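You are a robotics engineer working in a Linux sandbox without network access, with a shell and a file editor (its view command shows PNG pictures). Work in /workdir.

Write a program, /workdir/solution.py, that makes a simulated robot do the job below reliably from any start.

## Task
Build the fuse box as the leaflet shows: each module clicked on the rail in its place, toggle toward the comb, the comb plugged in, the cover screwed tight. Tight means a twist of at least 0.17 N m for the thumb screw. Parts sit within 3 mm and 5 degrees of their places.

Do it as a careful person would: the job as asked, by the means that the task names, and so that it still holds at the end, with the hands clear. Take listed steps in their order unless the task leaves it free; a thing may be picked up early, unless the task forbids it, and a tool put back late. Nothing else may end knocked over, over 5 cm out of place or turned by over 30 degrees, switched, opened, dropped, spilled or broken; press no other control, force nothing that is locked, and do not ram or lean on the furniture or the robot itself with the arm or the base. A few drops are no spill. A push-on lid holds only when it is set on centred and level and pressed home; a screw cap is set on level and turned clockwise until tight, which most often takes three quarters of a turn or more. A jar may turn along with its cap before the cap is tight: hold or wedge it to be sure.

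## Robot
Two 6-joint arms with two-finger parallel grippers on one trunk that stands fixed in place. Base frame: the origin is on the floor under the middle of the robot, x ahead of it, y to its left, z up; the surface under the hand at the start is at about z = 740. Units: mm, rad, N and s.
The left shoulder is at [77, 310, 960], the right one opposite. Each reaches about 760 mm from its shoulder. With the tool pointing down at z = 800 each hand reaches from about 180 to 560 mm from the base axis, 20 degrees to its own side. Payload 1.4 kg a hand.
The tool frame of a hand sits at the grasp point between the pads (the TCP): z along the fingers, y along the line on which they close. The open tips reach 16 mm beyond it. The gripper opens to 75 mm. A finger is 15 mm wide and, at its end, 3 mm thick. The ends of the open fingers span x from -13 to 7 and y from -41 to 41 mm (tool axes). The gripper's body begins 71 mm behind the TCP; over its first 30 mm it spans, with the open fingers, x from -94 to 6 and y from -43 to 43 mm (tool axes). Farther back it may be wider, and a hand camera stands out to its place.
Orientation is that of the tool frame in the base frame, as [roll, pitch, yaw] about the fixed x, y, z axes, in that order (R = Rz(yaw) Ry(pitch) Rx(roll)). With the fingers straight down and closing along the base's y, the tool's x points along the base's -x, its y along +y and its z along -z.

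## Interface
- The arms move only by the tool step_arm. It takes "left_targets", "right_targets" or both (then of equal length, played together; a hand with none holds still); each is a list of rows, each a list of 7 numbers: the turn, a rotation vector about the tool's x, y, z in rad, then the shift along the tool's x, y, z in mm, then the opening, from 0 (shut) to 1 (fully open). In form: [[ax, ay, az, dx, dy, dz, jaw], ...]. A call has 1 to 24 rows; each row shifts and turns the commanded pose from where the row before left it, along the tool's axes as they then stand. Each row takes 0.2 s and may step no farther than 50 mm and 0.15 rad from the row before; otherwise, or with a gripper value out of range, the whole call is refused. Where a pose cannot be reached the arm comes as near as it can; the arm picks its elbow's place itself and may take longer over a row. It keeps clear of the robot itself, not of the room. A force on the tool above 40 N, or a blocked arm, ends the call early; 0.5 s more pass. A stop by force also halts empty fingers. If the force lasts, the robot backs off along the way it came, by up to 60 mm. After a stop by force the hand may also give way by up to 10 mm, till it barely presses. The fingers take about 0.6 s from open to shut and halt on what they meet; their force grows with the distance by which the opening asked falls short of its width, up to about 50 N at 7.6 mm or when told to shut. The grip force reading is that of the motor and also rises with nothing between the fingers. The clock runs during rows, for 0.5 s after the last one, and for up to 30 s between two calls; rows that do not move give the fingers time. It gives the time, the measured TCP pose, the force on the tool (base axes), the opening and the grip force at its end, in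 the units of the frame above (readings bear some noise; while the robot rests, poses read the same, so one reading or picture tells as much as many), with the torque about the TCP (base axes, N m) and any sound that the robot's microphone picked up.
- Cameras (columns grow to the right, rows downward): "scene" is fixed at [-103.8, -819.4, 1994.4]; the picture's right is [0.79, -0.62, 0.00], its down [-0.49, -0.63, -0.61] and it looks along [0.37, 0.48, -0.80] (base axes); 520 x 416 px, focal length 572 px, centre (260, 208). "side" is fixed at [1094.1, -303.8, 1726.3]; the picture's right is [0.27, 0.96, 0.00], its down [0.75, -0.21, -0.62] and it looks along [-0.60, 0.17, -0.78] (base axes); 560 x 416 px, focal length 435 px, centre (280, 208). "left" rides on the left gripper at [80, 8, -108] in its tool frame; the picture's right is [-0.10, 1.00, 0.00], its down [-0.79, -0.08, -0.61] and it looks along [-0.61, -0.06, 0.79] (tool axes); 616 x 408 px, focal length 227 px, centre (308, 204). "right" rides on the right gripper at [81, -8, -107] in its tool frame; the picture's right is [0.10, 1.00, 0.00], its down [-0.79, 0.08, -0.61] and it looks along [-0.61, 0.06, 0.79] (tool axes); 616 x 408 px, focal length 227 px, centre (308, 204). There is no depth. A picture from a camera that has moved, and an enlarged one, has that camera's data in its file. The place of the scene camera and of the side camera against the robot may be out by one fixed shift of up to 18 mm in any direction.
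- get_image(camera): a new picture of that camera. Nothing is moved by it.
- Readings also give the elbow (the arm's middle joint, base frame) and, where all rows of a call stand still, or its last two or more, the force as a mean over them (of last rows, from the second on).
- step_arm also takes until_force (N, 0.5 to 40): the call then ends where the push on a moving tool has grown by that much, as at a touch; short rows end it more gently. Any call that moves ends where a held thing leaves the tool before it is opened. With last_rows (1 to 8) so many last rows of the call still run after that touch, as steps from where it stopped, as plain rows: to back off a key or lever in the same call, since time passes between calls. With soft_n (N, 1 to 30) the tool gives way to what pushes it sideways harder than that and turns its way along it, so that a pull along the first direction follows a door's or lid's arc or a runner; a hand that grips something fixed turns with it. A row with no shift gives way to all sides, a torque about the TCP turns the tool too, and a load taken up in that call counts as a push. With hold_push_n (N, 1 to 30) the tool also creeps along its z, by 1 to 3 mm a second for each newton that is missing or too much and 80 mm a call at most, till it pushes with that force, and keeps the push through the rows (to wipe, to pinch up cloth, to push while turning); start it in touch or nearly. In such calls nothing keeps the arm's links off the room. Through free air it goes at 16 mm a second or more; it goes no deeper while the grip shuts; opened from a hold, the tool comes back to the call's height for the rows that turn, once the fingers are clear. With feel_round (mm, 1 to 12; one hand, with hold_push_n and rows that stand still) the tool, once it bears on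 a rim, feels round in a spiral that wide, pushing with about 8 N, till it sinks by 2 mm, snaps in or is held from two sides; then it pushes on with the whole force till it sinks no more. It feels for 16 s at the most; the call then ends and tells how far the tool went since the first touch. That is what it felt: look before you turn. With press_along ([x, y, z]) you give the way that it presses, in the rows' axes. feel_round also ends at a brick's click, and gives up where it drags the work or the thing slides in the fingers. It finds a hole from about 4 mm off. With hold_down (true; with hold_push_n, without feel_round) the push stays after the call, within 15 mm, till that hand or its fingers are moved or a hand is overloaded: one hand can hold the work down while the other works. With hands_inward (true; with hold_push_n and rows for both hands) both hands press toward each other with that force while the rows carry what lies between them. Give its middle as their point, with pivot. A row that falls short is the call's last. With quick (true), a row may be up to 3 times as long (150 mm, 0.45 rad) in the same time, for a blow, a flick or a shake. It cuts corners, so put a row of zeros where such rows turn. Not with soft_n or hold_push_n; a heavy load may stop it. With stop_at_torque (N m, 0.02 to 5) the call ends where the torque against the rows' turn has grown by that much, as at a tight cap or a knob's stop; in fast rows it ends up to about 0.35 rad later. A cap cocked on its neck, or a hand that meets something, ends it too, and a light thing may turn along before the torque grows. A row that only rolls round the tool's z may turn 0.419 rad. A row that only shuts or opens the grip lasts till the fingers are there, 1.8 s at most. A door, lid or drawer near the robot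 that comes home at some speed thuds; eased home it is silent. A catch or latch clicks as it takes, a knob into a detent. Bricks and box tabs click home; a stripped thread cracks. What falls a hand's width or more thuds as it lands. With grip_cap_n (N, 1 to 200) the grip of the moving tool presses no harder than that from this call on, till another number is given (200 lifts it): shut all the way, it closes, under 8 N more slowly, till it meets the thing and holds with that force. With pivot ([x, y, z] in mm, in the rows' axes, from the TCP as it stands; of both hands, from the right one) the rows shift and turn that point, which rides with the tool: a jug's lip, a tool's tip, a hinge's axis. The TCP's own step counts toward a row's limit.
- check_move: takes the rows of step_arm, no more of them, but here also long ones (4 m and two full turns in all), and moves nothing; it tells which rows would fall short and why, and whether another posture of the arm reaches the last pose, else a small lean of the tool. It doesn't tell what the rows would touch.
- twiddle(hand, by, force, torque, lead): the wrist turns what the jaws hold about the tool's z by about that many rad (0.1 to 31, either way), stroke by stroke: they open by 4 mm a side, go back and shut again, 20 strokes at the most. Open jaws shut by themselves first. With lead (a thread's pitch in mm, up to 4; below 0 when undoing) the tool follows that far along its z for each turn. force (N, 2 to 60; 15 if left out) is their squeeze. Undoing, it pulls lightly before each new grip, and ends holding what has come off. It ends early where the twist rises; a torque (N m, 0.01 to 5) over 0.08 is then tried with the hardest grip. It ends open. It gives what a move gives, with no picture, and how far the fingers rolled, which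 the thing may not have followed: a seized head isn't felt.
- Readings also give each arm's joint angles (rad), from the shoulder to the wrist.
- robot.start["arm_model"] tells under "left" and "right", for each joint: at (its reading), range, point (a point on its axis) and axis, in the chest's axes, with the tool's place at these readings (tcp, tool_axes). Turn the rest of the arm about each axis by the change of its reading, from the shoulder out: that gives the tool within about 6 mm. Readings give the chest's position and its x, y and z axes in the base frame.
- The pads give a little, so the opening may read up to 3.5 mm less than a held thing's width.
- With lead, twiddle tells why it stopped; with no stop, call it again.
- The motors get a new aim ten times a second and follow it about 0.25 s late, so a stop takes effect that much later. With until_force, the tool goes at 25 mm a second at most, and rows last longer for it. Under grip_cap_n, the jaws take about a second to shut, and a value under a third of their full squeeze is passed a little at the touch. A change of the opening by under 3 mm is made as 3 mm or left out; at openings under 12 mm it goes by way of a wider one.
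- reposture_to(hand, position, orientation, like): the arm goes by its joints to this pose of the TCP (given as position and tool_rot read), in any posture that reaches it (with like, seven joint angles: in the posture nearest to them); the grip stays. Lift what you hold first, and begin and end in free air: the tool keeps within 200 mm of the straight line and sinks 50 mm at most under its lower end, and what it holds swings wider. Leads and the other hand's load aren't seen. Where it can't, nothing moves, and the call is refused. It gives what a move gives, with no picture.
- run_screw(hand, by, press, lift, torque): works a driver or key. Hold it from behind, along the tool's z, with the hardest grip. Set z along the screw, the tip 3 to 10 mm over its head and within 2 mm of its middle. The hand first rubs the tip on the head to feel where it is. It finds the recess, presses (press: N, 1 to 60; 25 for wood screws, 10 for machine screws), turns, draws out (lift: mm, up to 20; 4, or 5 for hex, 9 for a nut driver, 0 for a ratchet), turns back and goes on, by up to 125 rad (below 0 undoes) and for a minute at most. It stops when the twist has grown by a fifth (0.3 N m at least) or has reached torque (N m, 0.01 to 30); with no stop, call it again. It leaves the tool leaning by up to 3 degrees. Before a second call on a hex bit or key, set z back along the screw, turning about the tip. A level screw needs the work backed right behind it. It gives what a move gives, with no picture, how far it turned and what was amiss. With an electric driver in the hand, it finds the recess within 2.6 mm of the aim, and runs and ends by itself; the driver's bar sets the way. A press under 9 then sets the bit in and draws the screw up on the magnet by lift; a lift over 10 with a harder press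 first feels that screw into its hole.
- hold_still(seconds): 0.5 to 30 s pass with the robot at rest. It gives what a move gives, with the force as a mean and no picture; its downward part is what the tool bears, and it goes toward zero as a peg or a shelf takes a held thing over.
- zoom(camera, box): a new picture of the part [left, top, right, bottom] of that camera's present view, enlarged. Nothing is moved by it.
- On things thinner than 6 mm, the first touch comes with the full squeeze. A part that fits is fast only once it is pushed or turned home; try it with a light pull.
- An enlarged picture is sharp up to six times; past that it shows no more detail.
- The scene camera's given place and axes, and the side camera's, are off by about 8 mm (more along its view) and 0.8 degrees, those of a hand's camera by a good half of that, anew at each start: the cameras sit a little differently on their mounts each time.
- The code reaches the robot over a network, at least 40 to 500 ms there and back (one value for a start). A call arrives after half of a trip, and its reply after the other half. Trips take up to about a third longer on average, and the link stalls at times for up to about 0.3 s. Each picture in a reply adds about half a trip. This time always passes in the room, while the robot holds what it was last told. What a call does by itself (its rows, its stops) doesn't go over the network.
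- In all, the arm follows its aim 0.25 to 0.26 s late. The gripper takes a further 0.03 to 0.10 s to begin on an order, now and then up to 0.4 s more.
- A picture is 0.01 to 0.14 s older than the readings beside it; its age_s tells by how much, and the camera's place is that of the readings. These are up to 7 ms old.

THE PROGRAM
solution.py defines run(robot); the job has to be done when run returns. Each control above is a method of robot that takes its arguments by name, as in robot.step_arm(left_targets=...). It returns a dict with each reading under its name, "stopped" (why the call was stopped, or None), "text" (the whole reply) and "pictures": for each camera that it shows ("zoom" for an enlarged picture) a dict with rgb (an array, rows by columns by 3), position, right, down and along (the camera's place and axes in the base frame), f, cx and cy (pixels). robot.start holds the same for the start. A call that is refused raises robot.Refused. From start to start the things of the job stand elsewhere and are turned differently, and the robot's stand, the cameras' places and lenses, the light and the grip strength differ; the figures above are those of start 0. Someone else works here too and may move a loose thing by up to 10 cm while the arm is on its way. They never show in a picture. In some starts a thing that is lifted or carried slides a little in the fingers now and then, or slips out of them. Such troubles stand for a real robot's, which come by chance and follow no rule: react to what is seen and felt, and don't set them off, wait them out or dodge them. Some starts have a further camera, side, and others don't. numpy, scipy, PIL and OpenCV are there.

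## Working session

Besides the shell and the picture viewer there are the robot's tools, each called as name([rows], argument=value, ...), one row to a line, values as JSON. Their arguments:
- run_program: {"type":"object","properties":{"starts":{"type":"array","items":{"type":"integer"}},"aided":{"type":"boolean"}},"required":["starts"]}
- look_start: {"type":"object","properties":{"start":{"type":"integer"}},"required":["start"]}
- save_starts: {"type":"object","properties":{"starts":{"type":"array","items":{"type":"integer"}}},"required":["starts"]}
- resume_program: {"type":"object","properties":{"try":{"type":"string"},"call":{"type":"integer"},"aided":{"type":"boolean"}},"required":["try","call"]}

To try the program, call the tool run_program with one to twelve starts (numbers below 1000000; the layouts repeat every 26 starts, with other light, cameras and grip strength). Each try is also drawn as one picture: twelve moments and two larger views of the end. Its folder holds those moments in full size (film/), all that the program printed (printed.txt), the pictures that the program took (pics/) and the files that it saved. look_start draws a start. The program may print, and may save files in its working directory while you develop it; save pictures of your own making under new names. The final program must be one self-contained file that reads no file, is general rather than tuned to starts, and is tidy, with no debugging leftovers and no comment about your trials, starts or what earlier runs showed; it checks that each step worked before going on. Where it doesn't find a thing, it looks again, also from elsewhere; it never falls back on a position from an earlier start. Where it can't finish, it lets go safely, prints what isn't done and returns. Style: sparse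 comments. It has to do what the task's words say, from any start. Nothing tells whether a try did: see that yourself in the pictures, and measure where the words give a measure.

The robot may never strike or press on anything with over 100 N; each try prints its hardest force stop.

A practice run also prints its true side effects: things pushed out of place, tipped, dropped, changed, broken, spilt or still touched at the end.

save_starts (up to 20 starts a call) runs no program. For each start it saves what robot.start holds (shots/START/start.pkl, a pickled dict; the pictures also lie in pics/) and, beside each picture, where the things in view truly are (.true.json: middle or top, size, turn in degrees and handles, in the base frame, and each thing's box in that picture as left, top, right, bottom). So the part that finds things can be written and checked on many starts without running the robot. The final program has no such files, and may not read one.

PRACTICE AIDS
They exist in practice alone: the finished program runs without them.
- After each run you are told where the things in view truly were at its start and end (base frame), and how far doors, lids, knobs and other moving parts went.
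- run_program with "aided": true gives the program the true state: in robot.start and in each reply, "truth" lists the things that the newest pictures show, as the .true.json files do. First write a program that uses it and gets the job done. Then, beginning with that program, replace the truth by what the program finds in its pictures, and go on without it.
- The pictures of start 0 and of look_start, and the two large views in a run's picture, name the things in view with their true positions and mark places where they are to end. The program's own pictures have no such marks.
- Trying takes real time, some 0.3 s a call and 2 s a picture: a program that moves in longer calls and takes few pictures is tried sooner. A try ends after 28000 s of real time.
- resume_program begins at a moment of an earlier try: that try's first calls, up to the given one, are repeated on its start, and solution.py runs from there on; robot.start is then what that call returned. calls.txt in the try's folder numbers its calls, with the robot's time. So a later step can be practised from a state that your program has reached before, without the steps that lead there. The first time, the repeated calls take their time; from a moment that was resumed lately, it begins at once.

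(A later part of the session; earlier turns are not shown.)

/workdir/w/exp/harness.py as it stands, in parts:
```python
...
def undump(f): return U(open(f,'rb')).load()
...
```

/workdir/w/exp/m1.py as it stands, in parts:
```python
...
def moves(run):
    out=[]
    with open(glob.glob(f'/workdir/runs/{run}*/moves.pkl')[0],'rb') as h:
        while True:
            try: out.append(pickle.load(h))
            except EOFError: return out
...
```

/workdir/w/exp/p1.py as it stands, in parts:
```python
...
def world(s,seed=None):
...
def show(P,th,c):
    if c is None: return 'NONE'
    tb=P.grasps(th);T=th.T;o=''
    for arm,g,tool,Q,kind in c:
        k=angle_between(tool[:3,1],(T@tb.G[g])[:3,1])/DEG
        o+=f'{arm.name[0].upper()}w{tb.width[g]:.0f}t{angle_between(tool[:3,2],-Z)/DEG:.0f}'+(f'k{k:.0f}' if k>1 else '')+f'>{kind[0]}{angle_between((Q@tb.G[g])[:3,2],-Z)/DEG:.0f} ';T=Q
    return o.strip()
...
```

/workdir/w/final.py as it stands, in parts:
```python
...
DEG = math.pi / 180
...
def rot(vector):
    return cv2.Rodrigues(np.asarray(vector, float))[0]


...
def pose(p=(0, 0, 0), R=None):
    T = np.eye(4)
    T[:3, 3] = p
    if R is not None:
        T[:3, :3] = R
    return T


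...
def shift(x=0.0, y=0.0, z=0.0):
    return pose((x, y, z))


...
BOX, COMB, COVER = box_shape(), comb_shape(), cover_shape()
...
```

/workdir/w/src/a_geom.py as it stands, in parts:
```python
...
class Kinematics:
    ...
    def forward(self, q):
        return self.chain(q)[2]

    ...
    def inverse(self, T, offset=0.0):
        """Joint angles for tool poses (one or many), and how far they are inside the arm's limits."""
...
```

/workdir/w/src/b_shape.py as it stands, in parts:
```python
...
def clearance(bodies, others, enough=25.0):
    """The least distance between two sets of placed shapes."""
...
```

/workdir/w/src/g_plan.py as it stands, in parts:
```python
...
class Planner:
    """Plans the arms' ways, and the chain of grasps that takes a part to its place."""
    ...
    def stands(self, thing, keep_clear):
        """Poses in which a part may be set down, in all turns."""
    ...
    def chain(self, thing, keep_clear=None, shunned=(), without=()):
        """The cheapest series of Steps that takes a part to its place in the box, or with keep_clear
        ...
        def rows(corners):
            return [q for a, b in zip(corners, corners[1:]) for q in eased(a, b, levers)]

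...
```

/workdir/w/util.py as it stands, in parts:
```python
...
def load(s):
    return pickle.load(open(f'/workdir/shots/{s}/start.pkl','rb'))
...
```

View /workdir/w/o.png

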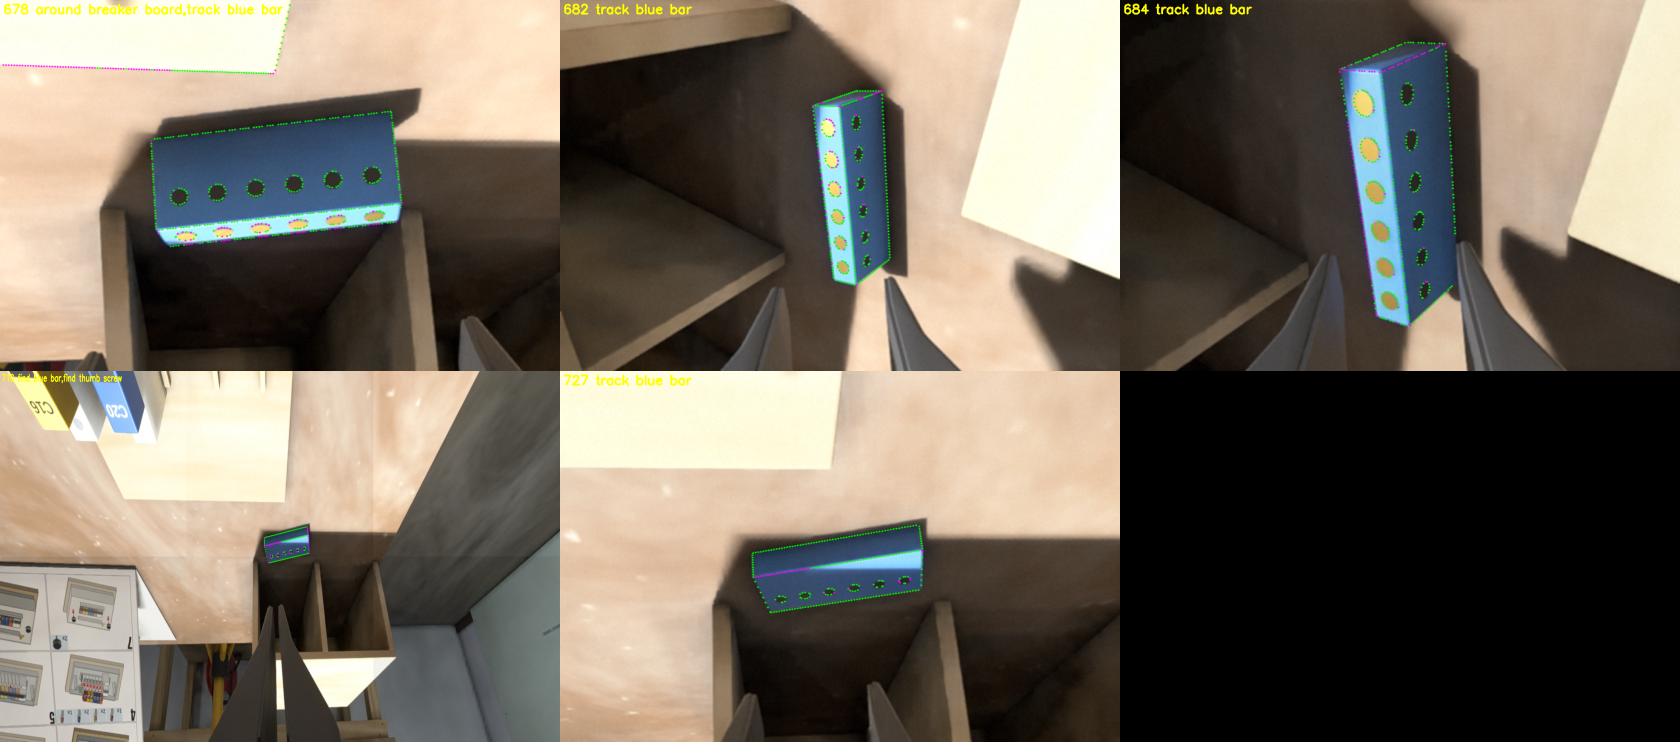

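```bash
cd /workdir/w; cat exp/harness.py | head -120; cat exp/p6.py
```

```text
import sys,pickle,time,os,json,traceback,builtins,glob,io
os.environ['OMP_NUM_THREADS']='1'
sys.path[:0]=['/workdir/w/src','/workdir/w','/workdir/w/exp']
import importlib
TOP=importlib.import_module(sorted(os.path.basename(f)[:-3] for f in glob.glob('/workdir/w/src/?_*.py'))[-1])
globals().update({k:v for k,v in vars(TOP).items() if not k.startswith('__')})
np.set_printoptions(precision=1,suppress=True,linewidth=190)
SHAPES={k:v for k,v in vars(TOP).items() if isinstance(v,Shape)}
SHAPES.update({'BRK'+k:v for k,v in BREAKERS.items()});SHAPES.update({'BAR'+k:v for k,v in BARS.items()})
class Wall(BaseException): pass
class Proxy:
    def __init__(s,r,n=0): s.r,s.n,s.start,s.Refused,s.t,s.truth=r,n,r.start,r.Refused,r.start['t'],r.start.get('truth')
    def __getattr__(s,k):
        f=getattr(s.r,k)
        def call(**a):
            if time.time()-T0>LIMIT[0]: raise Wall('wall limit')
            s.n+=1;o=f(**a);s.t=o.get('t',s.t);s.last=o
            if o.get('truth'): s.truth=o['truth']
            h=[l for l in o['text'].splitlines() if l.startswith('heard')]
            if h: print(*h)
            if k not in('step_arm','zoom','get_image','reposture_to'): print(k,[l for l in o['text'].splitlines() if not l.startswith(('t:','left','right','chest'))])
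            return o
        return call
R=[None];T0=time.time();LIMIT=[5400]
class P(pickle.Pickler):
    def persistent_id(s,o):
        if isinstance(o,Proxy): return 'robot'
        if isinstance(o,Shape):
            for k,v in SHAPES.items():
                if v is o: return k
            for k,v in FINGERS.items():
                if v is o: return k
            if o.solids[0] is BOX.solids[0]: return ['ALL',[(s.corners.tolist(),s.paint,s.flat,s.plain) for s in o.solids[1:]]]
class U(pickle.Unpickler):
    def find_class(s,m,n): return getattr(TOP,n) if m[1:2]=='_' else super().find_class(m,n)
    def persistent_load(s,k): return Shape((BOX.solids[:1] if k[0]=='ALL' else BOX.solids)+[Solid(c,list(PAINTS)[p],f,l) for c,p,f,l in k[1]]) if isinstance(k,list) else R[0] if k=='robot' else SHAPES[k] if isinstance(k,str) else fingers(2*k[0],2*k[1])
def dump(o,f):
    with open(f,'wb') as h: P(h).dump(o)
def undump(f): return U(open(f,'rb')).load()
def mark(job,name=''):
    for a in job.arms: a.reply=None
    t,job.planner.tables=job.planner.tables,{}
    dump((job,R[0].n),f'state{R[0].n}.pkl');job.planner.tables=t;print('== STATE',name,'t',R[0].t,'cpu',time.process_time(),'wall',time.time()-T0)
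_print=builtins.print
LOGF=[None];BRIEF=[]
def _p(*a,**k):
    if LOGF[0] is None: LOGF[0]=open('log.txt','w')
    a=[round(float(x),2) if isinstance(x,(float,np.floating)) else x for x in a]
    _print(f'[{R[0].n}]' if R[0] else '',*a,**k,flush=True,file=LOGF[0])
    if str(a[0]).startswith(('TROUBLE','STOP')): BRIEF.append(f'[{R[0].n}]'+' '.join(map(str,a)).replace('TROUBLE Trying again:','')[:70])
def draw(view,items,name=''):
    k=1.0 if view.size[0]>900 else 1.5
    im=cv2.resize(view.rgb,None,fx=k,fy=k,interpolation=cv2.INTER_CUBIC)
    for shape,T,others in items:
        o=Outline(view,shape,T,others,most=300)
        if not o.count: continue
        o.measure(view,0,3); s=np.max(o.fits*np.exp(-.5*(o.offsets/1.2)**2),1)
        for p,q in zip((o.uv+.5)*k-.5,s): cv2.circle(im,(int(p[0]*16),int(p[1]*16)),14,(0,255,0) if q>.3 else (255,0,255),-1,cv2.LINE_AA,4)
    cv2.putText(im,name,(5,22),0,.7,(255,255,0),2);return im
LOG={}
def snap(view,items,name=''):
    n=getattr(view,'n',R[0].n);v=copy.copy(view);v.arm=None;v._levels=[];v._blobs={};v.eye=Guess(view.eye.T);v.rgb=cv2.imencode('.png',view.rgb)[1]
    os.makedirs('v',exist_ok=True);dump((v,items,name),f'v/{n:04d}_{name.replace(" ","_")}.pkl')
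def wrap_(cls,name,after):
    f=getattr(cls,name)
    def g(s,*a,**k):
        o=f(s,*a,**k);after(s,o,*a);return o
    setattr(cls,name,g)
def hook():
    builtins.snap=snap
    builtins.print=_p
    fs=Arm.send
    def send(s,aims,*a,**k):
        m0,a0,l0=s.motors.copy(),s.aim.copy(),s.lead.copy();o=fs(s,aims,*a,**k)
        with open('moves.pkl','ab') as h: pickle.dump((R[0].n,s.name,sys._getframe(1).f_code.co_name,s.part and s.part.name,m0,a0,np.array(aims),s.motors,s.aim,l0,s.force,o),h)
        return o
    Arm.send=send
    wrap_(Job,'install',lambda s,o,t:mark(s,t.name))
    fb=Job.recover
    def bo(s):
        mark(s,'trouble');fb(s)
    Job.recover=bo
    wrap_(Job,'survey',lambda s,o:(setattr(s,'surveyed',True),mark(s,'survey')))
    wrap_(Arm,'view',lambda s,o,*a:setattr(o,'n',R[0].n))
    wrap_(Scene,'track',lambda s,o,v,t,*a:snap(v,[(t.shape,t.T,s.solids([t],1.))],'track '+t.name))
    wrap_(Scene,'see_box',lambda s,o,v,*a:snap(v,[(s.assembly,s.box.T if o is None else o,s.loose(2.))],'box'))
    f=Scene.see_held
    def g(s,v):
        o=f(s,v);snap(v,[(v.arm.part.shape,v.eye.T@inv(v.arm.mount)@v.arm.grasp,[])],'held');return o
    Scene.see_held=g
    wrap_(Scene,'accept',lambda s,o,vs,t,*a:len(vs)<4 and [snap(v,[(t.shape,t.T,s.solids([t],1.))] if t.T is not None else [],'find '+t.name) for v in vs])
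def begin(robot,state=None):
    R[0]=Proxy(robot);hook()
    if state is None: return None
    job,R[0].n=undump('/workdir/runs/'+state+'.pkl');job.__class__=Job;job.surveyed=True
    class F: start=pickle.load(open('/workdir/shots/0/start.pkl','rb'))
    fresh=Job(F)
    for a,b in zip([job,job.scene,job.planner]+job.arms+job.scene.things,[fresh,fresh.scene,fresh.planner]+fresh.arms+fresh.scene.things):
        for k,v in vars(b).items():
            if k not in vars(a) or k in('rests','mark','weight'): setattr(a,k,v)
    for a,b in zip(job.scene.things,fresh.scene.things):
        if a.goal is not None: a.goal=min((t.goal for t in fresh.scene.parts if t.name==a.name),key=lambda g:gap(g,a.goal)[0])
    job.scene.seat(job.scene.bars[0],job.scene.bars[0].seated)
    for a in job.arms:
        m=a.kin.forward(a.motors);a.read(robot.start);d=gap(m,a.kin.forward(a.motors));print('resume gap',a.name,d[0],a.width)
        if d[0]>3: a.resync(a.motors)
    return job
def report(S):
    for t in S.things:
        if t.T is not None: print('  ',t.name,t.middle,'up',t.T[2,:3].round(1),'yaw',heading(t.T[:3,0])/DEG)
        else: print('  ',t.name,'MISSING')
def rel(a,goal):
    E=inv(goal@a.grasp)@a.T@a.grasp;return np.r_[E[:3,3],rotvec(E)/DEG]

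def guarded(J,f):
    try: f();mark(J,'end')
    except (Exception,Wall): e=traceback.format_exc();print(e);mark(J,'crash');BRIEF.append(' '.join(l.strip()[-70:] for l in e.splitlines()[-4:] if '^' not in l))
    _print('seated',sum(t.seated for t in J.scene.parts),*BRIEF[-6:],sep='|')
from p1 import *
S=world(14);P=Planner(S);S.box.T=pose([345,10,740],rot(Z*-90*DEG))
for t in S.parts: t.T=None
def can(th):
    tb=P.grasps(th);obs=P.obstacles(S.arms[0],[th],alone=True);best=[]
    for arm in S.arms:
        tools,cost=P.approaches(arm,th,tb);cost=cost+tb.cost[:,None]
        best+=[(cost[g,v],arm,g,tools[g,v]) for g,v in zip(*np.nonzero(np.isfinite(cost)))]
    for k,(c,arm,g,T) in enumerate(sorted(best,key=lambda b:b[0])[:600]):
        if P.fits(arm,T,tb.width[g],obs,own=(th.shape,th.T))<np.inf: return f'{c:3.0f}'
    return '  -'
cases={'comb':(S.comb,0),'combup':(S.comb,1),'sup':(S.screws[0],0),'sdown':(S.screws[0],1),'slie':(S.screws[0],2),'bar':(S.bars[0],1),'brk':(S.breakers[0],1)}
P.bold=True
for n in sys.argv[1:]:
    th,r=cases[n]
    for y in (-400,-240):
        o=[]
        for x in (170,185,200,215,230,250):
            s=''
            for yaw in (0,45,90):
                th.T=th.resting(rot(Z*yaw*DEG)@th.rests[r],(x,y));s+=can(th)
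            o.append(f'{x}:{s}')
        print(n,y,' | '.join(o),flush=True)
    th.T=None
```

View /workdir/runs/050_start56/film.png

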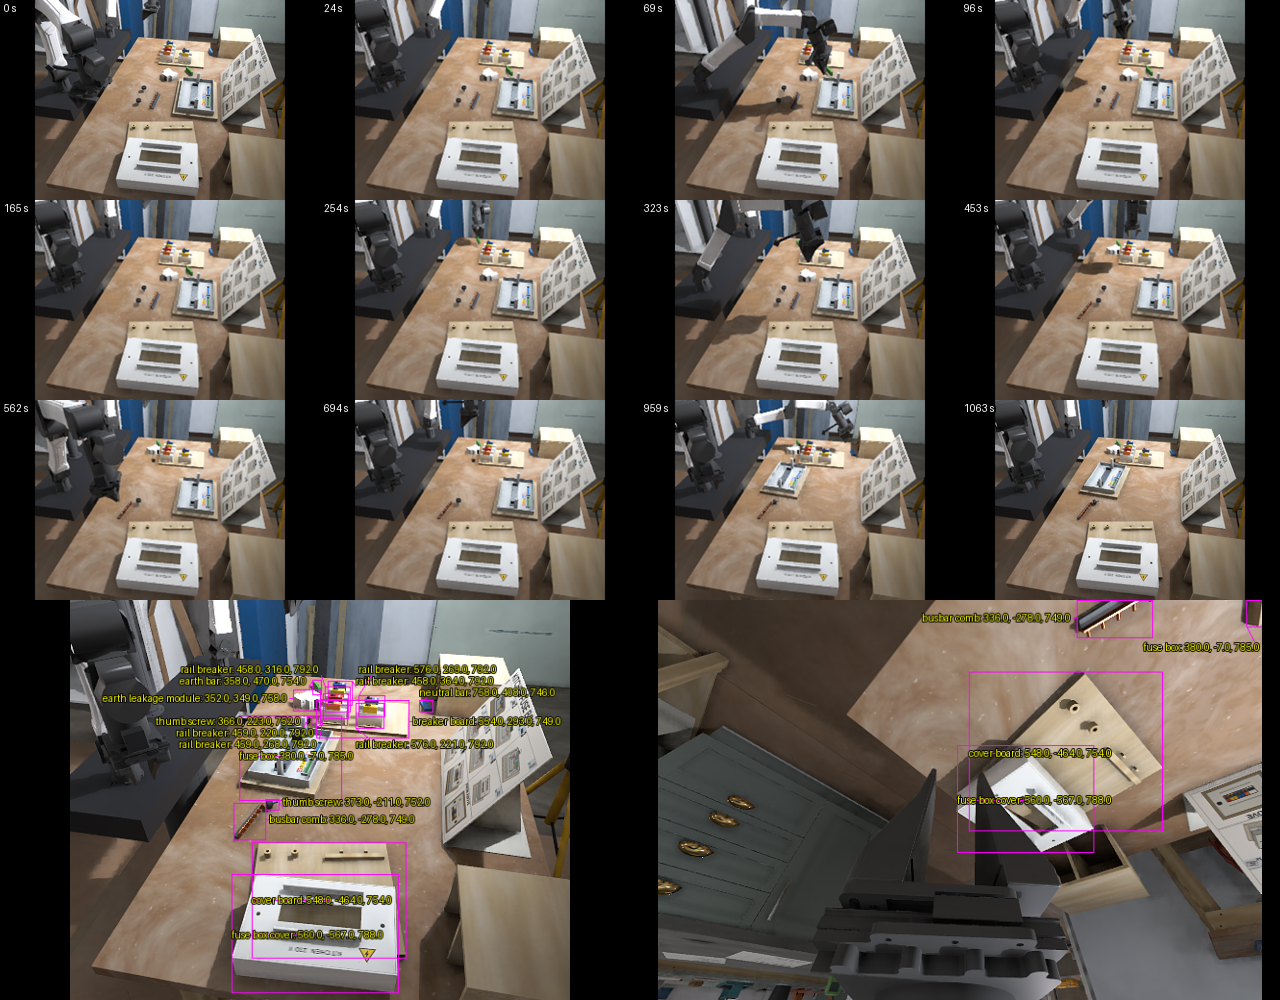

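```bash
cd /workdir/w/exp; cat > m56.py <<'E'
from harness import *
job,n=undump('/workdir/runs/050_start56/state696.pkl')
arm=job.arms[0]
h=open('/workdir/runs/050_start56/moves.pkl','rb')
while True:
    try: r=pickle.load(h)
    except EOFError: break
    if 683<=r[0]<=696:
        T=arm.kin.forward(r[7]+arm.offset)
        A=arm.kin.forward(r[8]+arm.offset)
        print(r[0],r[2],T[:3,3],'z',T[:3,2].round(2)*100,'y',T[:3,1]*100,'x',T[:3,0]*100,'aim',A[:3,3],'F',r[10], 'inside',arm.kin.inverse(T,arm.offset)[1].round(3))
print(job.scene.bars[0].missed[0], job.scene.bars[0].last)
print(arm.offset*1000)
E
python3 m56.py; cat ../src/a_geom.py | sed -n 95,197p
```

```text
683 follow [696.3 422.7 792. ] z [ 55.  11. -83.] y [-79.4 -22.9 -56.3] x [ 25.2 -96.7   3.7] aim [695.5 417.6 780.6] F [-14.7  -2.4   1.4] inside 0.241
685 trim [702.2 421.9 792.2] z [ 58.  12. -81.] y [-77.8 -22.7 -58.6] x [ 25.3 -96.7   3.9] aim [700.4 415.4 775.6] F [2.7 1.7 1.9] inside 0.244
686 trim [702.4 422.6 792.2] z [ 58.  12. -81.] y [-77.7 -22.7 -58.7] x [ 25.4 -96.7   3.9] aim [692.5 418.5 768.5] F [1.5 0.7 2.7] inside 0.244
687 trim [700.4 421.7 789.2] z [ 57.  11. -81.] y [-78.3 -22.9 -57.8] x [ 25.2 -96.7   4.1] aim [690.9 415.7 765.6] F [0.9 0.5 3.2] inside 0.244
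688 follow [706.  421.6 771.5] z [ 55.  10. -83.] y [-79.7 -22.5 -56. ] x [ 24.3 -96.9   4.2] aim [702.9 417.9 757.7] F [-18.   -3.7   2.8] inside 0.147
689 trim [708.9 422.2 770.9] z [ 56.  10. -82.] y [-78.9 -22.6 -57.1] x [ 24.5 -96.9   4.5] aim [710.8 419.4 771.7] F [5.2 1.8 0.1] inside 0.144
690 trim [708.3 422.4 772.3] z [ 56.  11. -82.] y [-79.  -22.5 -57. ] x [ 24.5 -96.9   4.3] aim [709.6 421.3 788.2] F [ 2.9  0.6 -3. ] inside 0.147
691 follow [723.2 426.9 779.9] z [ 60.  12. -79.] y [-76.4 -21.8 -60.7] x [ 24.5 -96.9   3.9] aim [707.3 423.  747.6] F [-17.3  -3.8   2.8] inside 0.08
692 trim [716.1 424.4 768.1] z [ 56.  11. -82.] y [-78.8 -22.4 -57.3] x [ 24.4 -96.9   4.3] aim [703.4 417.  741.7] F [1.5 1.4 3.6] inside 0.063
693 trim [717.5 424.1 770.1] z [ 57.  10. -82.] y [-78.5 -22.4 -57.7] x [ 24.2 -96.9   4.6] aim [711.  418.9 764.2] F [13.   4.4 -0.8] inside 0.054
694 grip [711.1 421.8 762.3] z [ 55.   9. -83.] y [-80.1 -23.3 -55.2] x [ 24.4 -96.8   5.6] aim [711.  418.9 764.2] F [ 7.2  2.  -0.1] inside 0.075
695 grip [713.4 422.6 772.7] z [ 55.   9. -83.] y [-79.7 -23.2 -55.8] x [ 24.4 -96.8   5.5] aim [711.  418.9 764.2] F [-7.7 -2.1  0.9] inside 0.051
696 follow [686.4 419.9 804.2] z [ 54.   9. -84.] y [-80.5 -23.3 -54.6] x [ 24.6 -96.8   5.1] aim [687.5 426.2 820.1] F [16.6  2.5 -3.2] inside 0.289
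[[ -0.3  -1.   -0.  722.1]
 [  1.   -0.3  -0.  426.1]
 [ -0.   -0.    1.  737.2]
 [  0.    0.    0.    1. ]] [722.  426.1 751.2]
[14.9 11.9  5.  79.3 38.1 19. ]
def pointing(p, facing, tilt, roll):
    """The tool pointing down, rolled, and then tilted toward a heading (degrees)."""
    R = rot(Z * facing * DEG) @ rot(-Y * tilt * DEG) @ rot(Z * roll * DEG)
    return pose(p, R @ Kinematics.DOWN)


# ---------------------------------------------------------------- kinematics

class Kinematics:
    """Closed-form model of one arm. Angles are counted from the posture with
    the upper arm upright, the forearm ahead and the tool pointing down."""

    REST = np.array([0, 0, 1, 1, 1, 0]) * math.pi / 2
    AXES = np.array([Z, Y, Y, Y, X, Z])
    DOWN = np.diag([-1.0, 1.0, -1.0])
    REAL = [0, 1, 3, 4, 5, 6]

    def __init__(self, model, chest):
        T = np.eye(4)
        points, axes = [], []
        for k, j in enumerate(self.REAL):
            axis, point = unit(model["axis"][j]), np.array(model["point"][j])
            points.append(apply(T, point) + chest)
            axes.append(T[:3, :3] @ axis)
            T = T @ turn(axis * (self.REST[k] - model["at"][j]), point)
        self.points = np.array(points)
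        self.sign = np.sign(np.sum(np.array(axes) * self.AXES, axis=1))
        self.tcp = apply(T, model["tcp"]) + chest
        ends = (np.array(model["range"])[self.REAL] - self.REST[:, None]) * self.sign[:, None]
        self.low, self.high = ends.min(axis=1), ends.max(axis=1)
        p = self.points
        self.wrist = np.array([p[5, 0], p[5, 1], p[4, 2]])
        self.upper = p[2, 2] - p[1, 2]
        self.fore = math.hypot(p[3, 0] - p[2, 0], p[3, 2] - p[2, 2])
        self.bend = math.atan2(p[3, 0] - p[2, 0], p[3, 2] - p[2, 2])
        self.low[2], self.high[3] = max(self.low[2], 0.27 - self.bend), self.high[3] - 0.025

    def angles(self, readings):
        return (np.array(readings)[self.REAL] - self.REST) * self.sign

    def readings(self, q):
        return np.insert(q * self.sign + self.REST, 2, 0.0).tolist()

    def chain(self, q):
        """Joint places, joint axes and the tool pose."""
        R, p = np.eye(3), np.zeros(3)
        points, axes = np.empty((6, 3)), np.empty((6, 3))
        for k in range(6):
            points[k], axes[k] = R @ self.points[k] + p, R @ self.AXES[k]
            R = R @ rot(self.AXES[k] * q[k])
            p = points[k] - R @ self.points[k]
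        return points, axes, pose(R @ self.tcp + p, R @ self.DOWN)

    def forward(self, q):
        return self.chain(q)[2]

    def jacobian(self, q):
        points, axes, T = self.chain(q)
        return np.vstack([np.cross(axes, T[:3, 3] - points).T, axes.T])

    def clamp(self, q):
        return np.clip(q, self.low + 0.004, self.high - 0.004)

    def limits(self, offset):
        """The joints' ranges bind both the motors' readings and the true angles."""
        return self.low + np.maximum(offset, 0), self.high + np.minimum(offset, 0)

    def inverse(self, T, offset=0.0):
        """Joint angles for tool poses (one or many), and how far they are inside the arm's limits."""
        R = T[..., :3, :3] * self.DOWN.diagonal()
        base = self.points[0]
        x, y, z = np.moveaxis(T[..., :3, 3] + R @ (self.wrist - self.tcp) - base * [1, 1, 0], -1, 0)
        yaw = np.arctan2(y, x)
        c, s = np.cos(yaw), np.sin(yaw)
        across = c[..., None] * R[..., 1, :] - s[..., None] * R[..., 0, :]
        lean = np.arcsin(np.clip(-across[..., 2], -1, 1))
        pitch = np.arctan2(c * R[..., 0, 2] + s * R[..., 1, 2], R[..., 2, 2])
        roll = np.arctan2(across[..., 0], across[..., 1])
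        drop = self.points[3, 2] - self.wrist[2]
        r = np.hypot(x, y) + drop * np.sin(pitch) - (self.points[1, 0] - base[0])
        h = z + drop * np.cos(pitch) - self.points[1, 2]
        d = np.hypot(r, h)
        elbow = np.arccos(np.clip((d * d - self.upper ** 2 - self.fore ** 2) / (2 * self.upper * self.fore), -1, 1))
        shoulder = np.arctan2(r, h) - np.arctan2(self.fore * np.sin(elbow), self.upper + self.fore * np.cos(elbow))
        hand = wrap(pitch - shoulder - elbow + self.bend + 1.5) - 1.5
        q = np.stack([yaw, shoulder, elbow - self.bend, hand, lean, roll], axis=-1)
        low, high = self.limits(offset)
        inside = np.minimum(q - low, high - q).min(axis=-1)
        stretch = np.maximum(q[..., 2] - low[2] - 0.11, -0.45 - hand)  # with the hand bent down the arm does not stretch as far
        return q, np.minimum(np.minimum(inside, stretch), (self.upper + self.fore - d) / 100)

    def reach(self, T, offset=0.0, point=(0, 0, 0)):
        """Joint angles for a tool pose; just out of reach, the tool turns about a point until the arm gets there."""
        q, inside = self.inverse(T, offset)
        if inside >= 0.028:
            return q
        out, about = unit((T[:3, 3] - self.points[0]) * [1, 1, 0]), apply(T, point)
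        lean, roll = np.cross(out, Z), T[:3, 2]
        turns = np.arange(0, 30, 0.25)[:, None, None] * DEG * np.array([lean, -lean, roll / 2, -roll / 2, out / 2, -out / 2])
        tries = np.tile(np.eye(4), (turns.size // 3, 1, 1))
        tries[:, :3, :3] = Rotation.from_rotvec(turns.reshape(-1, 3)).as_matrix()
        q, inside = self.inverse(shift(*about) @ tries @ shift(*-about) @ T, offset)
        return np.clip(q[np.argmax(np.minimum(inside, 0.028))], *self.limits(offset))
```

```bash
cd /workdir/runs; for d in $(ls -d *_start4 *_start30 *_start56 2>/dev/null); do if [ -f $d/log.txt ]; then echo == $d; grep -E "(chain|closed|detect) blue bar" $d/log.txt | head -8 | cut -c1-150; fi; done; cat /workdir/w/src/c_models.py
```

```text
== 031_start4
[85] detect blue bar 0.25 2
== 042_start4
[85] detect blue bar 0.52 (array([720.4, 425. , 751.9]), array([ 0., -0.,  1.]))
[268] chain blue bar ['left 11.9 fit']
[283] closed blue bar 11.2 of 11.9
[286] chain blue bar ['left 11.9 fit']
== 044_start4
[85] detect blue bar 0.2 (array([783.9, 389.7, 764.5]), array([-0., -0.,  1.]))
[159] detect blue bar 0.46 (array([722.1, 424.9, 751.3]), array([ 0., -0.,  1.]))
[336] chain blue bar ['left 11.9 fit']
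[353] closed blue bar 10.9 of 11.9
[356] chain blue bar ['left 11.9 fit']
== 047_start30
[85] detect blue bar 0.53 (array([721.5, 421. , 756.3]), array([-0., -0.,  1.]))
[269] chain blue bar ['left 70.0 stand', 'left 11.9 fit']
[273] chain blue bar ['left 11.9 fit']
[288] closed blue bar 11.1 of 11.9
[291] chain blue bar ['left 11.9 fit']
[355] chain blue bar ['right 11.9 fit']
[368] closed blue bar 11.2 of 11.9
[371] chain blue bar ['right 11.9 stand', 'right 11.9 fit']
== 050_start56
[85] detect blue bar 0.44 (array([721.2, 425.5, 750.3]), array([ 0., -0.,  1.]))
[674] chain blue bar ['left 70.0 stand', 'left 11.9 fit']
[678] chain blue bar ['left 11.9 fit']
[694] closed blue bar 0.0 of 11.9
[710] detect blue bar 0.45 (array([737.3, 430.2, 743.5]), array([-0.,  1.,  0.]))
[717] detect blue bar 0.53 (array([738.4, 431.3, 741.8]), array([0., 1., 0.]))
[725] detect blue bar 0.55 (array([738.3, 429.4, 743.2]), array([-0.,  1.,  0.]))
[725] detect blue bar 0.61 (array([738.3, 429.4, 743.2]), array([-0.,  1.,  0.]))
from b_shape import *

# ---------------------------------------------------------------- the things of the job
# Each is modelled as it sits in the finished box: x along the rail, y toward the bars, z up.

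BASE, FLOOR, SEAT, RAIL_Y, RAIL_TOP, PITCH = 17.4, 22.0, 23.0, -12.0, 29.5, 18.0
WALL_TOP, POST_X, POST_TOP, LID = 43.7, 110.0, 89.5, 91.2
SOCKET_X, SOCKET_Y, SOCKET_TOP = 46.0, 58.0, 30.2
SHOULDER, NOSE, PIN_Y, PIN, PIN_HOLE = 50.0, 72.0, -31.5, 9.0, 8.0
COVER_TOP, RIB_TOP, RIBS_Y = 54.5, 72.5, (-59.0, 35.0)
BOARD, SHAFT = 12.0, 14.0
RATINGS = ("orange", "blue", "blue", "yellow", "yellow", "red")


def box_shape():
    s = [block(149.8, 105, (0, BASE), "wood"), block(126.8, 81.8, (BASE, FLOOR), "white", plain=True),
         block(84.7, span(RAIL_Y, 34.6), (FLOOR, RAIL_TOP), "steel")]
    s += frame((-130, 130), (-85, 85), (-126.8, 126.8), (-81.8, 81.8), (BASE, WALL_TOP), "white")
    for e, colour in ((-1, "blue"), (1, "green")):
        inner = span(e * SOCKET_X, 70.6), span(SOCKET_Y, 12.4)
        s += [drum((e * POST_X, 0, FLOOR), (e * POST_X, 0, POST_TOP), 8.2, "white"), spot((e * POST_X, 0, POST_TOP), Z, 2.9, "any"),
              block(span(e * 76.3, 7.6), span(RAIL_Y, 30), (RAIL_TOP, 43.6), "black"),
              block(*inner, (FLOOR - 0.5, FLOOR + 0.1), colour, flat=True, plain=True)]
        s += frame(span(e * SOCKET_X, 77), span(SOCKET_Y, 18.7), *inner, (FLOOR, SOCKET_TOP), "white")
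    s += [label(span((k - 1.5) * PITCH, 16.8), span(38.5, 15), FLOOR + 0.4, c) for k, c in enumerate(RATINGS)]
    s += [label(span(k * PITCH, 0.8), span(RAIL_Y, 33.6), RAIL_TOP, "black") for k in range(-2, 4)]
    return Shape(s)


def module_shape(width, colour):
    w, hole = width / 2, (width - 17.5) / 2
    return Shape([block(w, 41, (7.4, SHOULDER), "white"), block(w, (-41, -17.9), (0, 7.4), "white"),
                  block(w, (17.9, 41), (0, 7.4), "white"), block(w - 0.2, 22.4, (SHOULDER, NOSE), colour),
                  block(w - 3.4, (-14.2, -7.5), (NOSE, 79.2), "black"), label(w - 1.8, (-17, 1), NOSE, "black"),
                  spot((hole, PIN_Y, SHOULDER), Z, 3.5, "black"), spot((hole, 32, SHOULDER), Z, 3.0, "steel")])


def bar_shape(colour):
    s = [block(35, 5.95, (0, 28), colour)]
    for x in (np.arange(6) - 2.5) * 11.1:
        s += [spot((x, 0, 28), Z, 3.0, "any")] + [spot((x, e * 5.95, 18.6), e * Y, 2.5, "black") for e in (-1, 1)]
    return Shape(s)


def comb_shape():
    pins = [drum((k * PITCH, 0, 0.15), (k * PITCH, 0, PIN), 2.1, "copper") for k in range(-3, 4)]
    return Shape([block(60.6, (-14.2, 3.6), (PIN, 12), "copper"), block(60.6, (-14.2, -7.6), (12, 23.75), "black")] + pins)


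def cover_shape():
    s = frame((-134, 134), (-89, 89), (-131, 131), (-86, 86), (0, COVER_TOP), "white")
    s += frame((-131, 131), (-86, 86), (-72.9, 72.9), span(RAIL_Y, 46.6), (COVER_TOP - 2.4, COVER_TOP), "white")
    s += [block(73.5, span(y, 6.2), (COVER_TOP, RIB_TOP), "white") for y in RIBS_Y]
    s += [spot((e * POST_X, 0, COVER_TOP), Z, 3.2, "black") for e in (-1, 1)]
    sign = [(-100, 47.5), (-70, 47.5), (-85, 73.3)]
    s.append(Solid([(x, y, COVER_TOP + z) for x, y in sign for z in (-0.6, 0.04)], "yellow", flat=True))
    return Shape(s)


BOX, COMB, COVER = box_shape(), comb_shape(), cover_shape()
WINDOW = block(73, span(RAIL_Y, 47), (COVER_TOP - 3, COVER_TOP), "any").corners
MODULE = module_shape(35.4, "white")
BREAKERS = {colour: module_shape(17.5, colour) for colour in RATINGS}
BARS = {colour: bar_shape(colour) for colour in ("blue", "green")}
SCREW = Shape([Solid(np.vstack([ring(r) + z * Z for z, r in ((18, 11.9), (19.1, 12.8), (28.9, 12.8), (30, 11.9))]), "black"),
               drum((0, 0, SHAFT), (0, 0, 18), 5.8, "black"), drum((0, 0, 0), (0, 0, SHAFT), 2.0, "steel")])

BREAKER_BOARD = Shape([block(105, 145, (0, BOARD), "wood")] + [block(span(x, 4), span(22, 70), (12, 18), "wood") for x in (-76.5, -34)])
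COVER_BOARD = Shape([block(140, 145, (0, BOARD), "wood"), block((-97, -85), (3, 133), (12, 28), "wood")]
                    + [drum((-100, y, 12), (-100, y, 28), 8, "wood") for y in (-60, -120)]
                    + [block((-107, -103), span(y, 12), (12, 24), "wood") for y in (37, 91)])

FINGER_LEVELS = ((16, 4.5, -3, 0.4, 2.6), (14, 6.5, -5.2, 0, 2.9), (-13.3, 6.9, -30.3, 0.7, 7.5),
                 (-45, 6.6, -60, 2.9, 21), (-63, 7, -93, 3, 23))
FINGERS = {}


def fingers(width, wider=None):
    """Both fingers at an opening, or all the room that they take between two openings, in the tool frame."""
    key = shut, wide = round(width * 2) / 4, round(min(75, width if wider is None else wider) * 2) / 4
    if key not in FINGERS:
        rings = [[(x, y, z) for x in (front, back) for y in (inner + shut, outer + max(shut, wide))]
                 for z, front, back, inner, outer in FINGER_LEVELS]
        FINGERS[key] = Shape([Solid(np.array(a + b) * [1, e, 1], "black") for a, b in zip(rings, rings[1:]) for e in (-1, 1)])
    return FINGERS[key]


PALM = Shape([block((-94, 9), 52, (-84, -58), "black"), drum((-44, 0, -84), (-44, 0, -200), 34, "black")])
HAND = Shape(PALM.solids + [block((0, 104), 30, (-140, -100), "black")])
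FOREARM = Shape([drum((0, 0, -20), (0, 0, 275), 48, "white")])
WRIST = Shape([drum((0, 0, -20), (0, 0, 90), 46, "black")])
BACKDROP = Shape([block((785, 900), 1200, (TABLE, 1300), "any")])
TRUNK = Shape([block((-100, 182), 432, (780, 880), "black"), block((-100, 60), 70, (880, 1600), "black")]
              + [block((0, 135), span(y, 130), (880, 1030), "black") for y in (-300, 300)])
```

```bash
cd /workdir/w/exp; cat > m57.py <<'E'
from harness import *
job,n=undump('/workdir/runs/050_start56/state696.pkl')
arm=job.arms[0]
h=open('/workdir/runs/050_start56/moves.pkl','rb')
while True:
    try: r=pickle.load(h)
    except EOFError: break
    if 679<=r[0]<=696:
        print(r[0],r[2],'moved',(r[7]-r[4])*1000,'aimmove',(r[8]-r[5])*1000,'lag',(r[8]-r[7])*1000,'lead',r[9][:,1:4].ravel()*1000)
# lag against reach
for run in sorted(glob.glob('/workdir/runs/050_*')):
    h=open(run+'/moves.pkl','rb');rows=[]
    while True:
        try: r=pickle.load(h)
        except EOFError: break
        if r[2]!='follow' or r[3] or r[11] or len(r[6])<3: continue
        a=job.arms[r[1]=='right'];T=a.kin.forward(r[7]);reach=np.linalg.norm((T[:3,3]-a.kin.points[0])[:2])
        d=r[6][-1]-r[6][-2]
        rows.append([r[1]=='right',reach,*(r[8]-r[7])*1000,*d*1000,*(r[7]-r[4])*1000])
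    R_=np.array(rows);o=[]
    for j in (1,2):
      for s in (1,-1):
        k=(R_[:,0]==0)&(R_[:,8+j]*s>1)&(R_[:,14+j]*s>10)
        o.append(' '.join(f'{np.median(R_[k&(R_[:,1]>lo)&(R_[:,1]<lo+110),2+j]):4.0f}' if (k&(R_[:,1]>lo)&(R_[:,1]<lo+110)).sum()>1 else '   .' for lo in (220,330,440,550)))
    print(run[-7:],' | '.join(o))
E
python3 m57.py
```

```text
680 follow moved [ 106.5   32.2  -68.8  208.  -129.5 1507.3] aimmove [ 110.5   28.3  -64.8  211.7 -151.1 1506.2] lag [  8.4  25.4  15.5 -15.1 -13.1   8.2] lead [-24.2 -18.2 -15.6  23.5  13.7  12.6]
683 follow moved [  -9.8  215.  -268.9   71.2   11.9    5.3] aimmove [ -27.5  215.1 -299.7   99.5   38.2    9.7] lag [-10.9  25.5 -17.1  12.8  13.7  13.5] lead [-23.9 -17.7 -15.6  24.3  15.5  12.6]
685 trim moved [ -4.9   6.    2.6 -37.8   1.1   6.4] aimmove [ -1.8  10.7  16.9 -56.1 -13.6   2.3] lag [-8.7 30.2 -3.6 -5.9 -1.   9.5] lead [-23.8 -17.4 -15.6  24.7  15.6  12.7]
686 trim moved [ 0.9  0.4  0.3 -2.5  0.3 -0.5] aimmove [  7.6   3.4   2.6  28.1   1.1 -11.5] lag [-2.  33.2 -1.2 24.7 -0.3 -1.5] lead [-22.6 -17.4  -8.8  28.6  15.6  14.7]
687 trim moved [ 0.1  3.2 -0.3  8.2 -2.3 -0.6] aimmove [  0.9   4.7   0.3   4.2 -17.1  -0.5] lag [ -1.2  34.7  -0.6  20.7 -15.1  -1.4] lead [-21.3 -17.4  -7.3  33.2  15.6  19.7]
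688 follow moved [  -0.8   98.3 -139.2   63.1   -6.3   -6.8] aimmove [  -0.5  108.2 -188.7   78.4   -4.3  -17.9] lag [ -0.9  44.7 -50.1  36.  -13.1 -12.5] lead [-20.9 -17.4  -7.1  34.3  15.6  20.4]
689 trim moved [  0.1   7.4  -5.  -15.5  -1.8   3.1] aimmove [ -0.2 -35.3  45.3 -59.4  -3.   28.3] lag [ -1.2   2.    0.1  -7.9 -14.3  12.7] lead [-19.7 -23.4  -5.3  38.4  13.8  26.4]
690 trim moved [ 0.1 -5.7  5.2  1.8  2.2 -1. ] aimmove [  0.1 -33.   -5.   40.2  12.4 -13.2] lag [ -1.2 -25.2 -10.   30.5  -4.1   0.5] lead [-19.7 -23.4  -7.1  38.4  13.8  25.8]
691 follow moved [  -0.4   57.9 -123.8   19.8    4.1   -0. ] aimmove [  -1.3  141.9 -157.4   68.4   19.4    0.4] lag [ -2.2  58.7 -43.6  79.1  11.2   1. ] lead [-23.6 -23.4  -6.2  37.3  13.8  29.1]
692 trim moved [  0.4  20.2 -17.3  39.9  -5.   -0.3] aimmove [  1.1  -5.9  34.9 -15.2 -33.8  -1.4] lag [ -1.5  32.6   8.6  24.  -17.6  -0.2] lead [-21.8 -29.4  -4.4  40.   12.   30. ]
693 trim moved [-0.3  2.3 -8.8  1.2 -3.3  0.6] aimmove [  0.4 -26.9 -17.3   9.7  -2.1  -0.3] lag [ -0.8   3.5   0.1  32.5 -16.5  -1. ] lead [-23.3 -29.4  -5.6  34.8  12.   25.8]
694 grip moved [ 1.1 -2.2 21.1 11.2 -7.8  4.2] aimmove [0. 0. 0. 0. 0. 0.] lag [ -2.    5.6 -21.   21.3  -8.6  -5.3] lead [-23.3 -29.4  -4.1  34.8  12.   30. ]
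695 grip moved [  0.1  -6.9 -24.1  23.6   0.7  -0.4] aimmove [0. 0. 0. 0. 0. 0.] lag [-2.1 12.5  3.1 -2.3 -9.3 -4.9] lead [-23.3 -29.4  -4.1  34.8  12.   30. ]
696 follow moved [   6.9 -239.2  346.8  -92.5    0.6   -6.6] aimmove [  19.7 -288.3  368.1 -108.9    3.5  -13.8] lag [ 10.7 -36.6  24.4 -18.8  -6.4 -12. ] lead [-23.3 -29.4  -4.1  34.8  12.   30. ]
start40   20   18   24   28 |  -20  -27  -35  -37 |   14   14   17   12 |  -13  -20  -18  -20
start41   15   21   22   28 |  -18  -25  -36  -41 |   15   13   15   19 |  -18  -21   -7  -25
start45    .   19   22   24 |  -19  -27  -34  -36 |   13   14   13   13 |  -15  -19  -16  -10
start47   17   19   27   23 |  -19  -25  -34    . |   13   15   12    . |  -20  -19  -22  -16
start49   17   21   25   27 |  -21  -27  -36    . |   13    8   10    . |  -20  -17  -13  -23
start51   16   19   28   29 |  -18  -25  -34  -42 |   12   15    8   19 |  -18  -22  -16  -23
start52   18   20   24   31 |  -19  -27  -37    . |   16   14   10    . |  -21  -21  -22  -29
start53   15   19   23   30 |  -22  -28  -37    . |   20   15    9    . |  -15  -20  -17  -24
start54    .   20   24   29 |  -17  -25  -33  -40 |   13   14   11   23 |  -24  -19  -17  -27
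start55   16   19   25   26 |  -15  -28  -31    . |   13   15   14    . |  -22  -18  -37  -18
start56   14   22   26   25 |  -20  -25    .    . |   14   11   10    . |  -17  -17  -19  -16
start57   17   18   26   32 |  -18  -26  -33    . |   15   14   17    . |  -19  -22  -24  -32
```

```bash
cd /workdir/runs; grep -h "of 70.0" */log.txt | head -20; grep -l "fingers missed" 04[4-9]*/log.txt 05*/log.txt | while read f; do echo "== $f"; grep -B3 "fingers missed" $f | grep -E "at grasp|closed" | cut -c1-120; done; cat /workdir/w/exp/p1.py; cat /workdir/w/exp/pall.sh
```

```text
[333] closed green bar 69.2 of 70.0
[243] closed green bar 69.2 of 70.0
== 044_start13/log.txt
[956] at grasp [ 2.4 -0.3  2.6  0.2 -0.6  0.3]
[957] closed thumb screw 0.0 of 4.4
== 044_start18/log.txt
[964] closed comb 16.9 of 6.6
[992] closed comb 16.9 of 6.6
== 047_start27/log.txt
[933] closed comb 17.0 of 6.6
[964] closed comb 17.0 of 6.6
[991] closed comb 17.0 of 6.6
[1020] closed comb 17.0 of 6.6
== 047_start28/log.txt
[869] closed comb 17.2 of 6.6
== 047_start30/log.txt
[1667] closed comb 17.1 of 6.6
[1694] closed comb 17.1 of 6.6
[1722] closed comb 17.1 of 6.6
[1752] closed comb 17.1 of 6.6
== 047_start32/log.txt
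[1083] closed comb 17.0 of 6.6
[1498] at grasp [-0.5 -0.2 -0.2 -0.5  0.1 -0. ]
[1499] closed comb 0.0 of 6.6
== 050_start52/log.txt
[844] closed comb 0.0 of 6.6
== 050_start56/log.txt
[693] at grasp [-2.6 -0.8 -3.  -0.   0.8  0.1]
[694] closed blue bar 0.0 of 11.9
from t4 import *
from g_plan import *
np.set_printoptions(precision=0)
def world(s,seed=None):
    r=Fake();r.start=load(s);S=Scene(r);T=truth(s);rng=np.random.default_rng(seed)
    def get(n): return [t for t in T if t['name']==n]
    def put(th,t,R):
        yaw=t['yaw']*DEG if seed is None or th in [S.box]+S.boards+S.breakers else rng.uniform(0,7)
        th.T=th.resting(rot(Z*yaw)@R,t['centre']);th.T[2,3]+=(S.ground(apply(th.T,th.shape.skin)).max()-740)*(th in S.parts)
    put(S.box,get('fuse box')[0],np.eye(3))
    for th in S.boards:
        if get(th.name): put(th,get(th.name)[0],np.eye(3))
    if S.boards[1].T is None: S.boards[1].T=pose([*get('fuse box cover')[0]['centre'][:2]+np.array([0,70]),740],S.box.T[:3,:3])
    for th,n in zip(S.bars,('neutral bar','earth bar')): t=get(n)[0];put(th,t,th.rests[t['tilt']>50])
    put(S.module,get('earth leakage module')[0],S.module.rests[rng.integers(2) if seed else s%2])
    L=get('rail breaker');mx=np.mean([u['centre'][0] for u in L]);L.sort(key=lambda t:(t['centre'][0]>mx,t['centre'][1]))
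    for th,k in zip(S.breakers,(2,1,5,0,4,3)): put(th,L[k],np.eye(3))
    t=get('busbar comb')[0];put(S.comb,t,S.comb.rests[1 if t['tilt']<20 else 2 if t['tilt']>120 else 0])
    put(S.cover,get('fuse box cover')[0],np.eye(3))
    for th,t in zip(S.screws,get('thumb screw')): put(th,t,th.rests[{0:0,180:1,90:2}[t['tilt']]])
    return S
def show(P,th,c):
    if c is None: return 'NONE'
    tb=P.grasps(th);T=th.T;o=''
    for arm,g,tool,Q,kind in c:
        k=angle_between(tool[:3,1],(T@tb.G[g])[:3,1])/DEG
        o+=f'{arm.name[0].upper()}w{tb.width[g]:.0f}t{angle_between(tool[:3,2],-Z)/DEG:.0f}'+(f'k{k:.0f}' if k>1 else '')+f'>{kind[0]}{angle_between((Q@tb.G[g])[:3,2],-Z)/DEG:.0f} ';T=Q
    return o.strip()
if __name__=='__main__':
  tables={}
  for s in [int(x) for x in sys.argv[1:]]:
    S=world(s);P=Planner(S);P.tables=tables;y=S.box.T[1,3];S.box.T=pose([335,np.clip(y+100,0,30),740],rot(Z*-90*DEG));t0=time.time();o=[]
    for th in S.parts:
        if clearance([(th.shape,th.T)],[(BOX,S.box.T)])<15: th.T=shift(*(sorted([Q[:3,3] for Q in P.stands(th,None)],key=lambda p:np.linalg.norm(p-th.middle))[0]-th.middle)[:2])@th.T
    for th in S.parts:
        t1=time.time();c=P.chain(th);r=show(P,th,c);th.seated=True
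        if c is None or (th is S.cover and len(c)>1) or len(c)>2 and th is not S.module or time.time()-t1>3: o.append(f'{th.name[:3]+th.name[-3:]}[{r}]'+(f'{time.time()-t1:.0f}s' if time.time()-t1>3 else ''))
    print(s,*o,round(time.time()-t0),flush=True)
  print({len(t.G) for t in tables.values()})
export OMP_NUM_THREADS=1; timeout 570 python $1 0 1 2 3 4 5 6 7 8 9 10 11 12 > a.log 2>&1 & timeout 570 python $1 13 14 15 16 17 18 19 20 21 22 23 24 25 > b.log 2>&1; wait; cat a.log b.log
```

```bash
cd /workdir/w/exp; cat > p7.py <<'E'
from p1 import *
tables={}
for s in [int(x) for x in sys.argv[1:]]:
    S=world(s);P=Planner(S);P.tables=tables;y=S.box.T[1,3];S.box.T=pose([335,np.clip(y+100,0,30),740],rot(Z*-90*DEG));o=[]
    for th in S.parts:
        if clearance([(th.shape,th.T)],[(BOX,S.box.T)])<15: th.T=shift(*(sorted([Q[:3,3] for Q in P.stands(th,None)],key=lambda p:np.linalg.norm(p-th.middle))[0]-th.middle)[:2])@th.T
    for th in S.parts:
        r=min(np.linalg.norm((th.middle-a.kin.points[0])[:2]) for a in S.arms)
        if r>540:
            c=P.chain(th);o.append(f'{th.name[:3]+th.name[-3:]} r{r:.0f} up{th.T[2,2]:.0f} [{show(P,th,c).split(">")[0]}]')
        th.seated=True
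    print(s,*o,flush=True)
E
bash pall.sh p7.py
```

```text
0 blubar r579 up1 [Lw12t30] grebar r669 up1 [Lw12t41k33] earule r542 up0 [Rw45t60] covver r590 up1 [Rw6t15]
1 earule r612 up0 [Lw50t45]
2 blubar r648 up1 [Lw12t41] earule r575 up0 [Lw50t30]
3 grebar r567 up1 [Lw12t24k10] earule r679 up0 [NONE]
4 blubar r690 up1 [Lw12t42k42] grebar r582 up1 [Lw12t26k14] covver r567 up1 [Rw6t20k3] thurew r551 up1 [Rw24t15]
5 blubar r587 up0 [Lw28t45k12] earule r655 up0 [Lw23t50k12]
6 blubar r635 up1 [Lw12t39k9] grebar r618 up1 [Lw12t28k22] earule r580 up0 [Lw45t45]
7 blubar r613 up1 [Lw12t36k2] grebar r615 up1 [Lw12t35k4] earule r633 up0 [Lw50t30] comomb r562 up1 [Rw7t21]
8 thurew r655 up1 [Rw24t41]
9 blubar r652 up1 [Lw12t34k34] grebar r635 up0 [Lw28t45k12] earule r615 up0 [Lw50t45] covver r582 up1 [Rw6t30] thurew r649 up1 [Rw24t42k3]
10 grebar r656 up1 [Lw12t44k20]
11
12 blubar r579 up1 [Lw12t30] thurew r560 up1 [Rw24t21]
13 earule r632 up0 [Lw45t45] covver r617 up1 [Rw6t30] thurew r688 up-1 [Rw4t48k16]
14 blubar r589 up1 [Lw12t30] comomb r555 up0 [Lw12t30]
15 blubar r649 up1 [NONE]
16 grebar r658 up1 [Lw12t45] comomb r552 up1 [Rw7t21k1]
17 blubar r621 up1 [Lw12t35k33] grebar r647 up1 [Lw12t41]
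18 blubar r666 up1 [Lw12t46k12] grebar r635 up1 [Lw70t36] thurew r586 up1 [Rw24t30]
19 grebar r616 up1 [Lw12t19k17] thurew r636 up1 [Rw24t36k1] thurew r612 up1 [Rw24t30]
20 grebar r577 up1 [Lw12t12k11] earule r638 up0 [Lw45t45]
21 blubar r546 up1 [Lw12t19k4]
22 earule r674 up0 [Lw45t54k15] covver r611 up1 [Rw6t30]
23 blubar r655 up0 [Lw28t34k12] comomb r555 up0 [Lw12t30]
24
25 grebar r630 up1 [Lw70t45] covver r592 up1 [Rw6t27k4]
```

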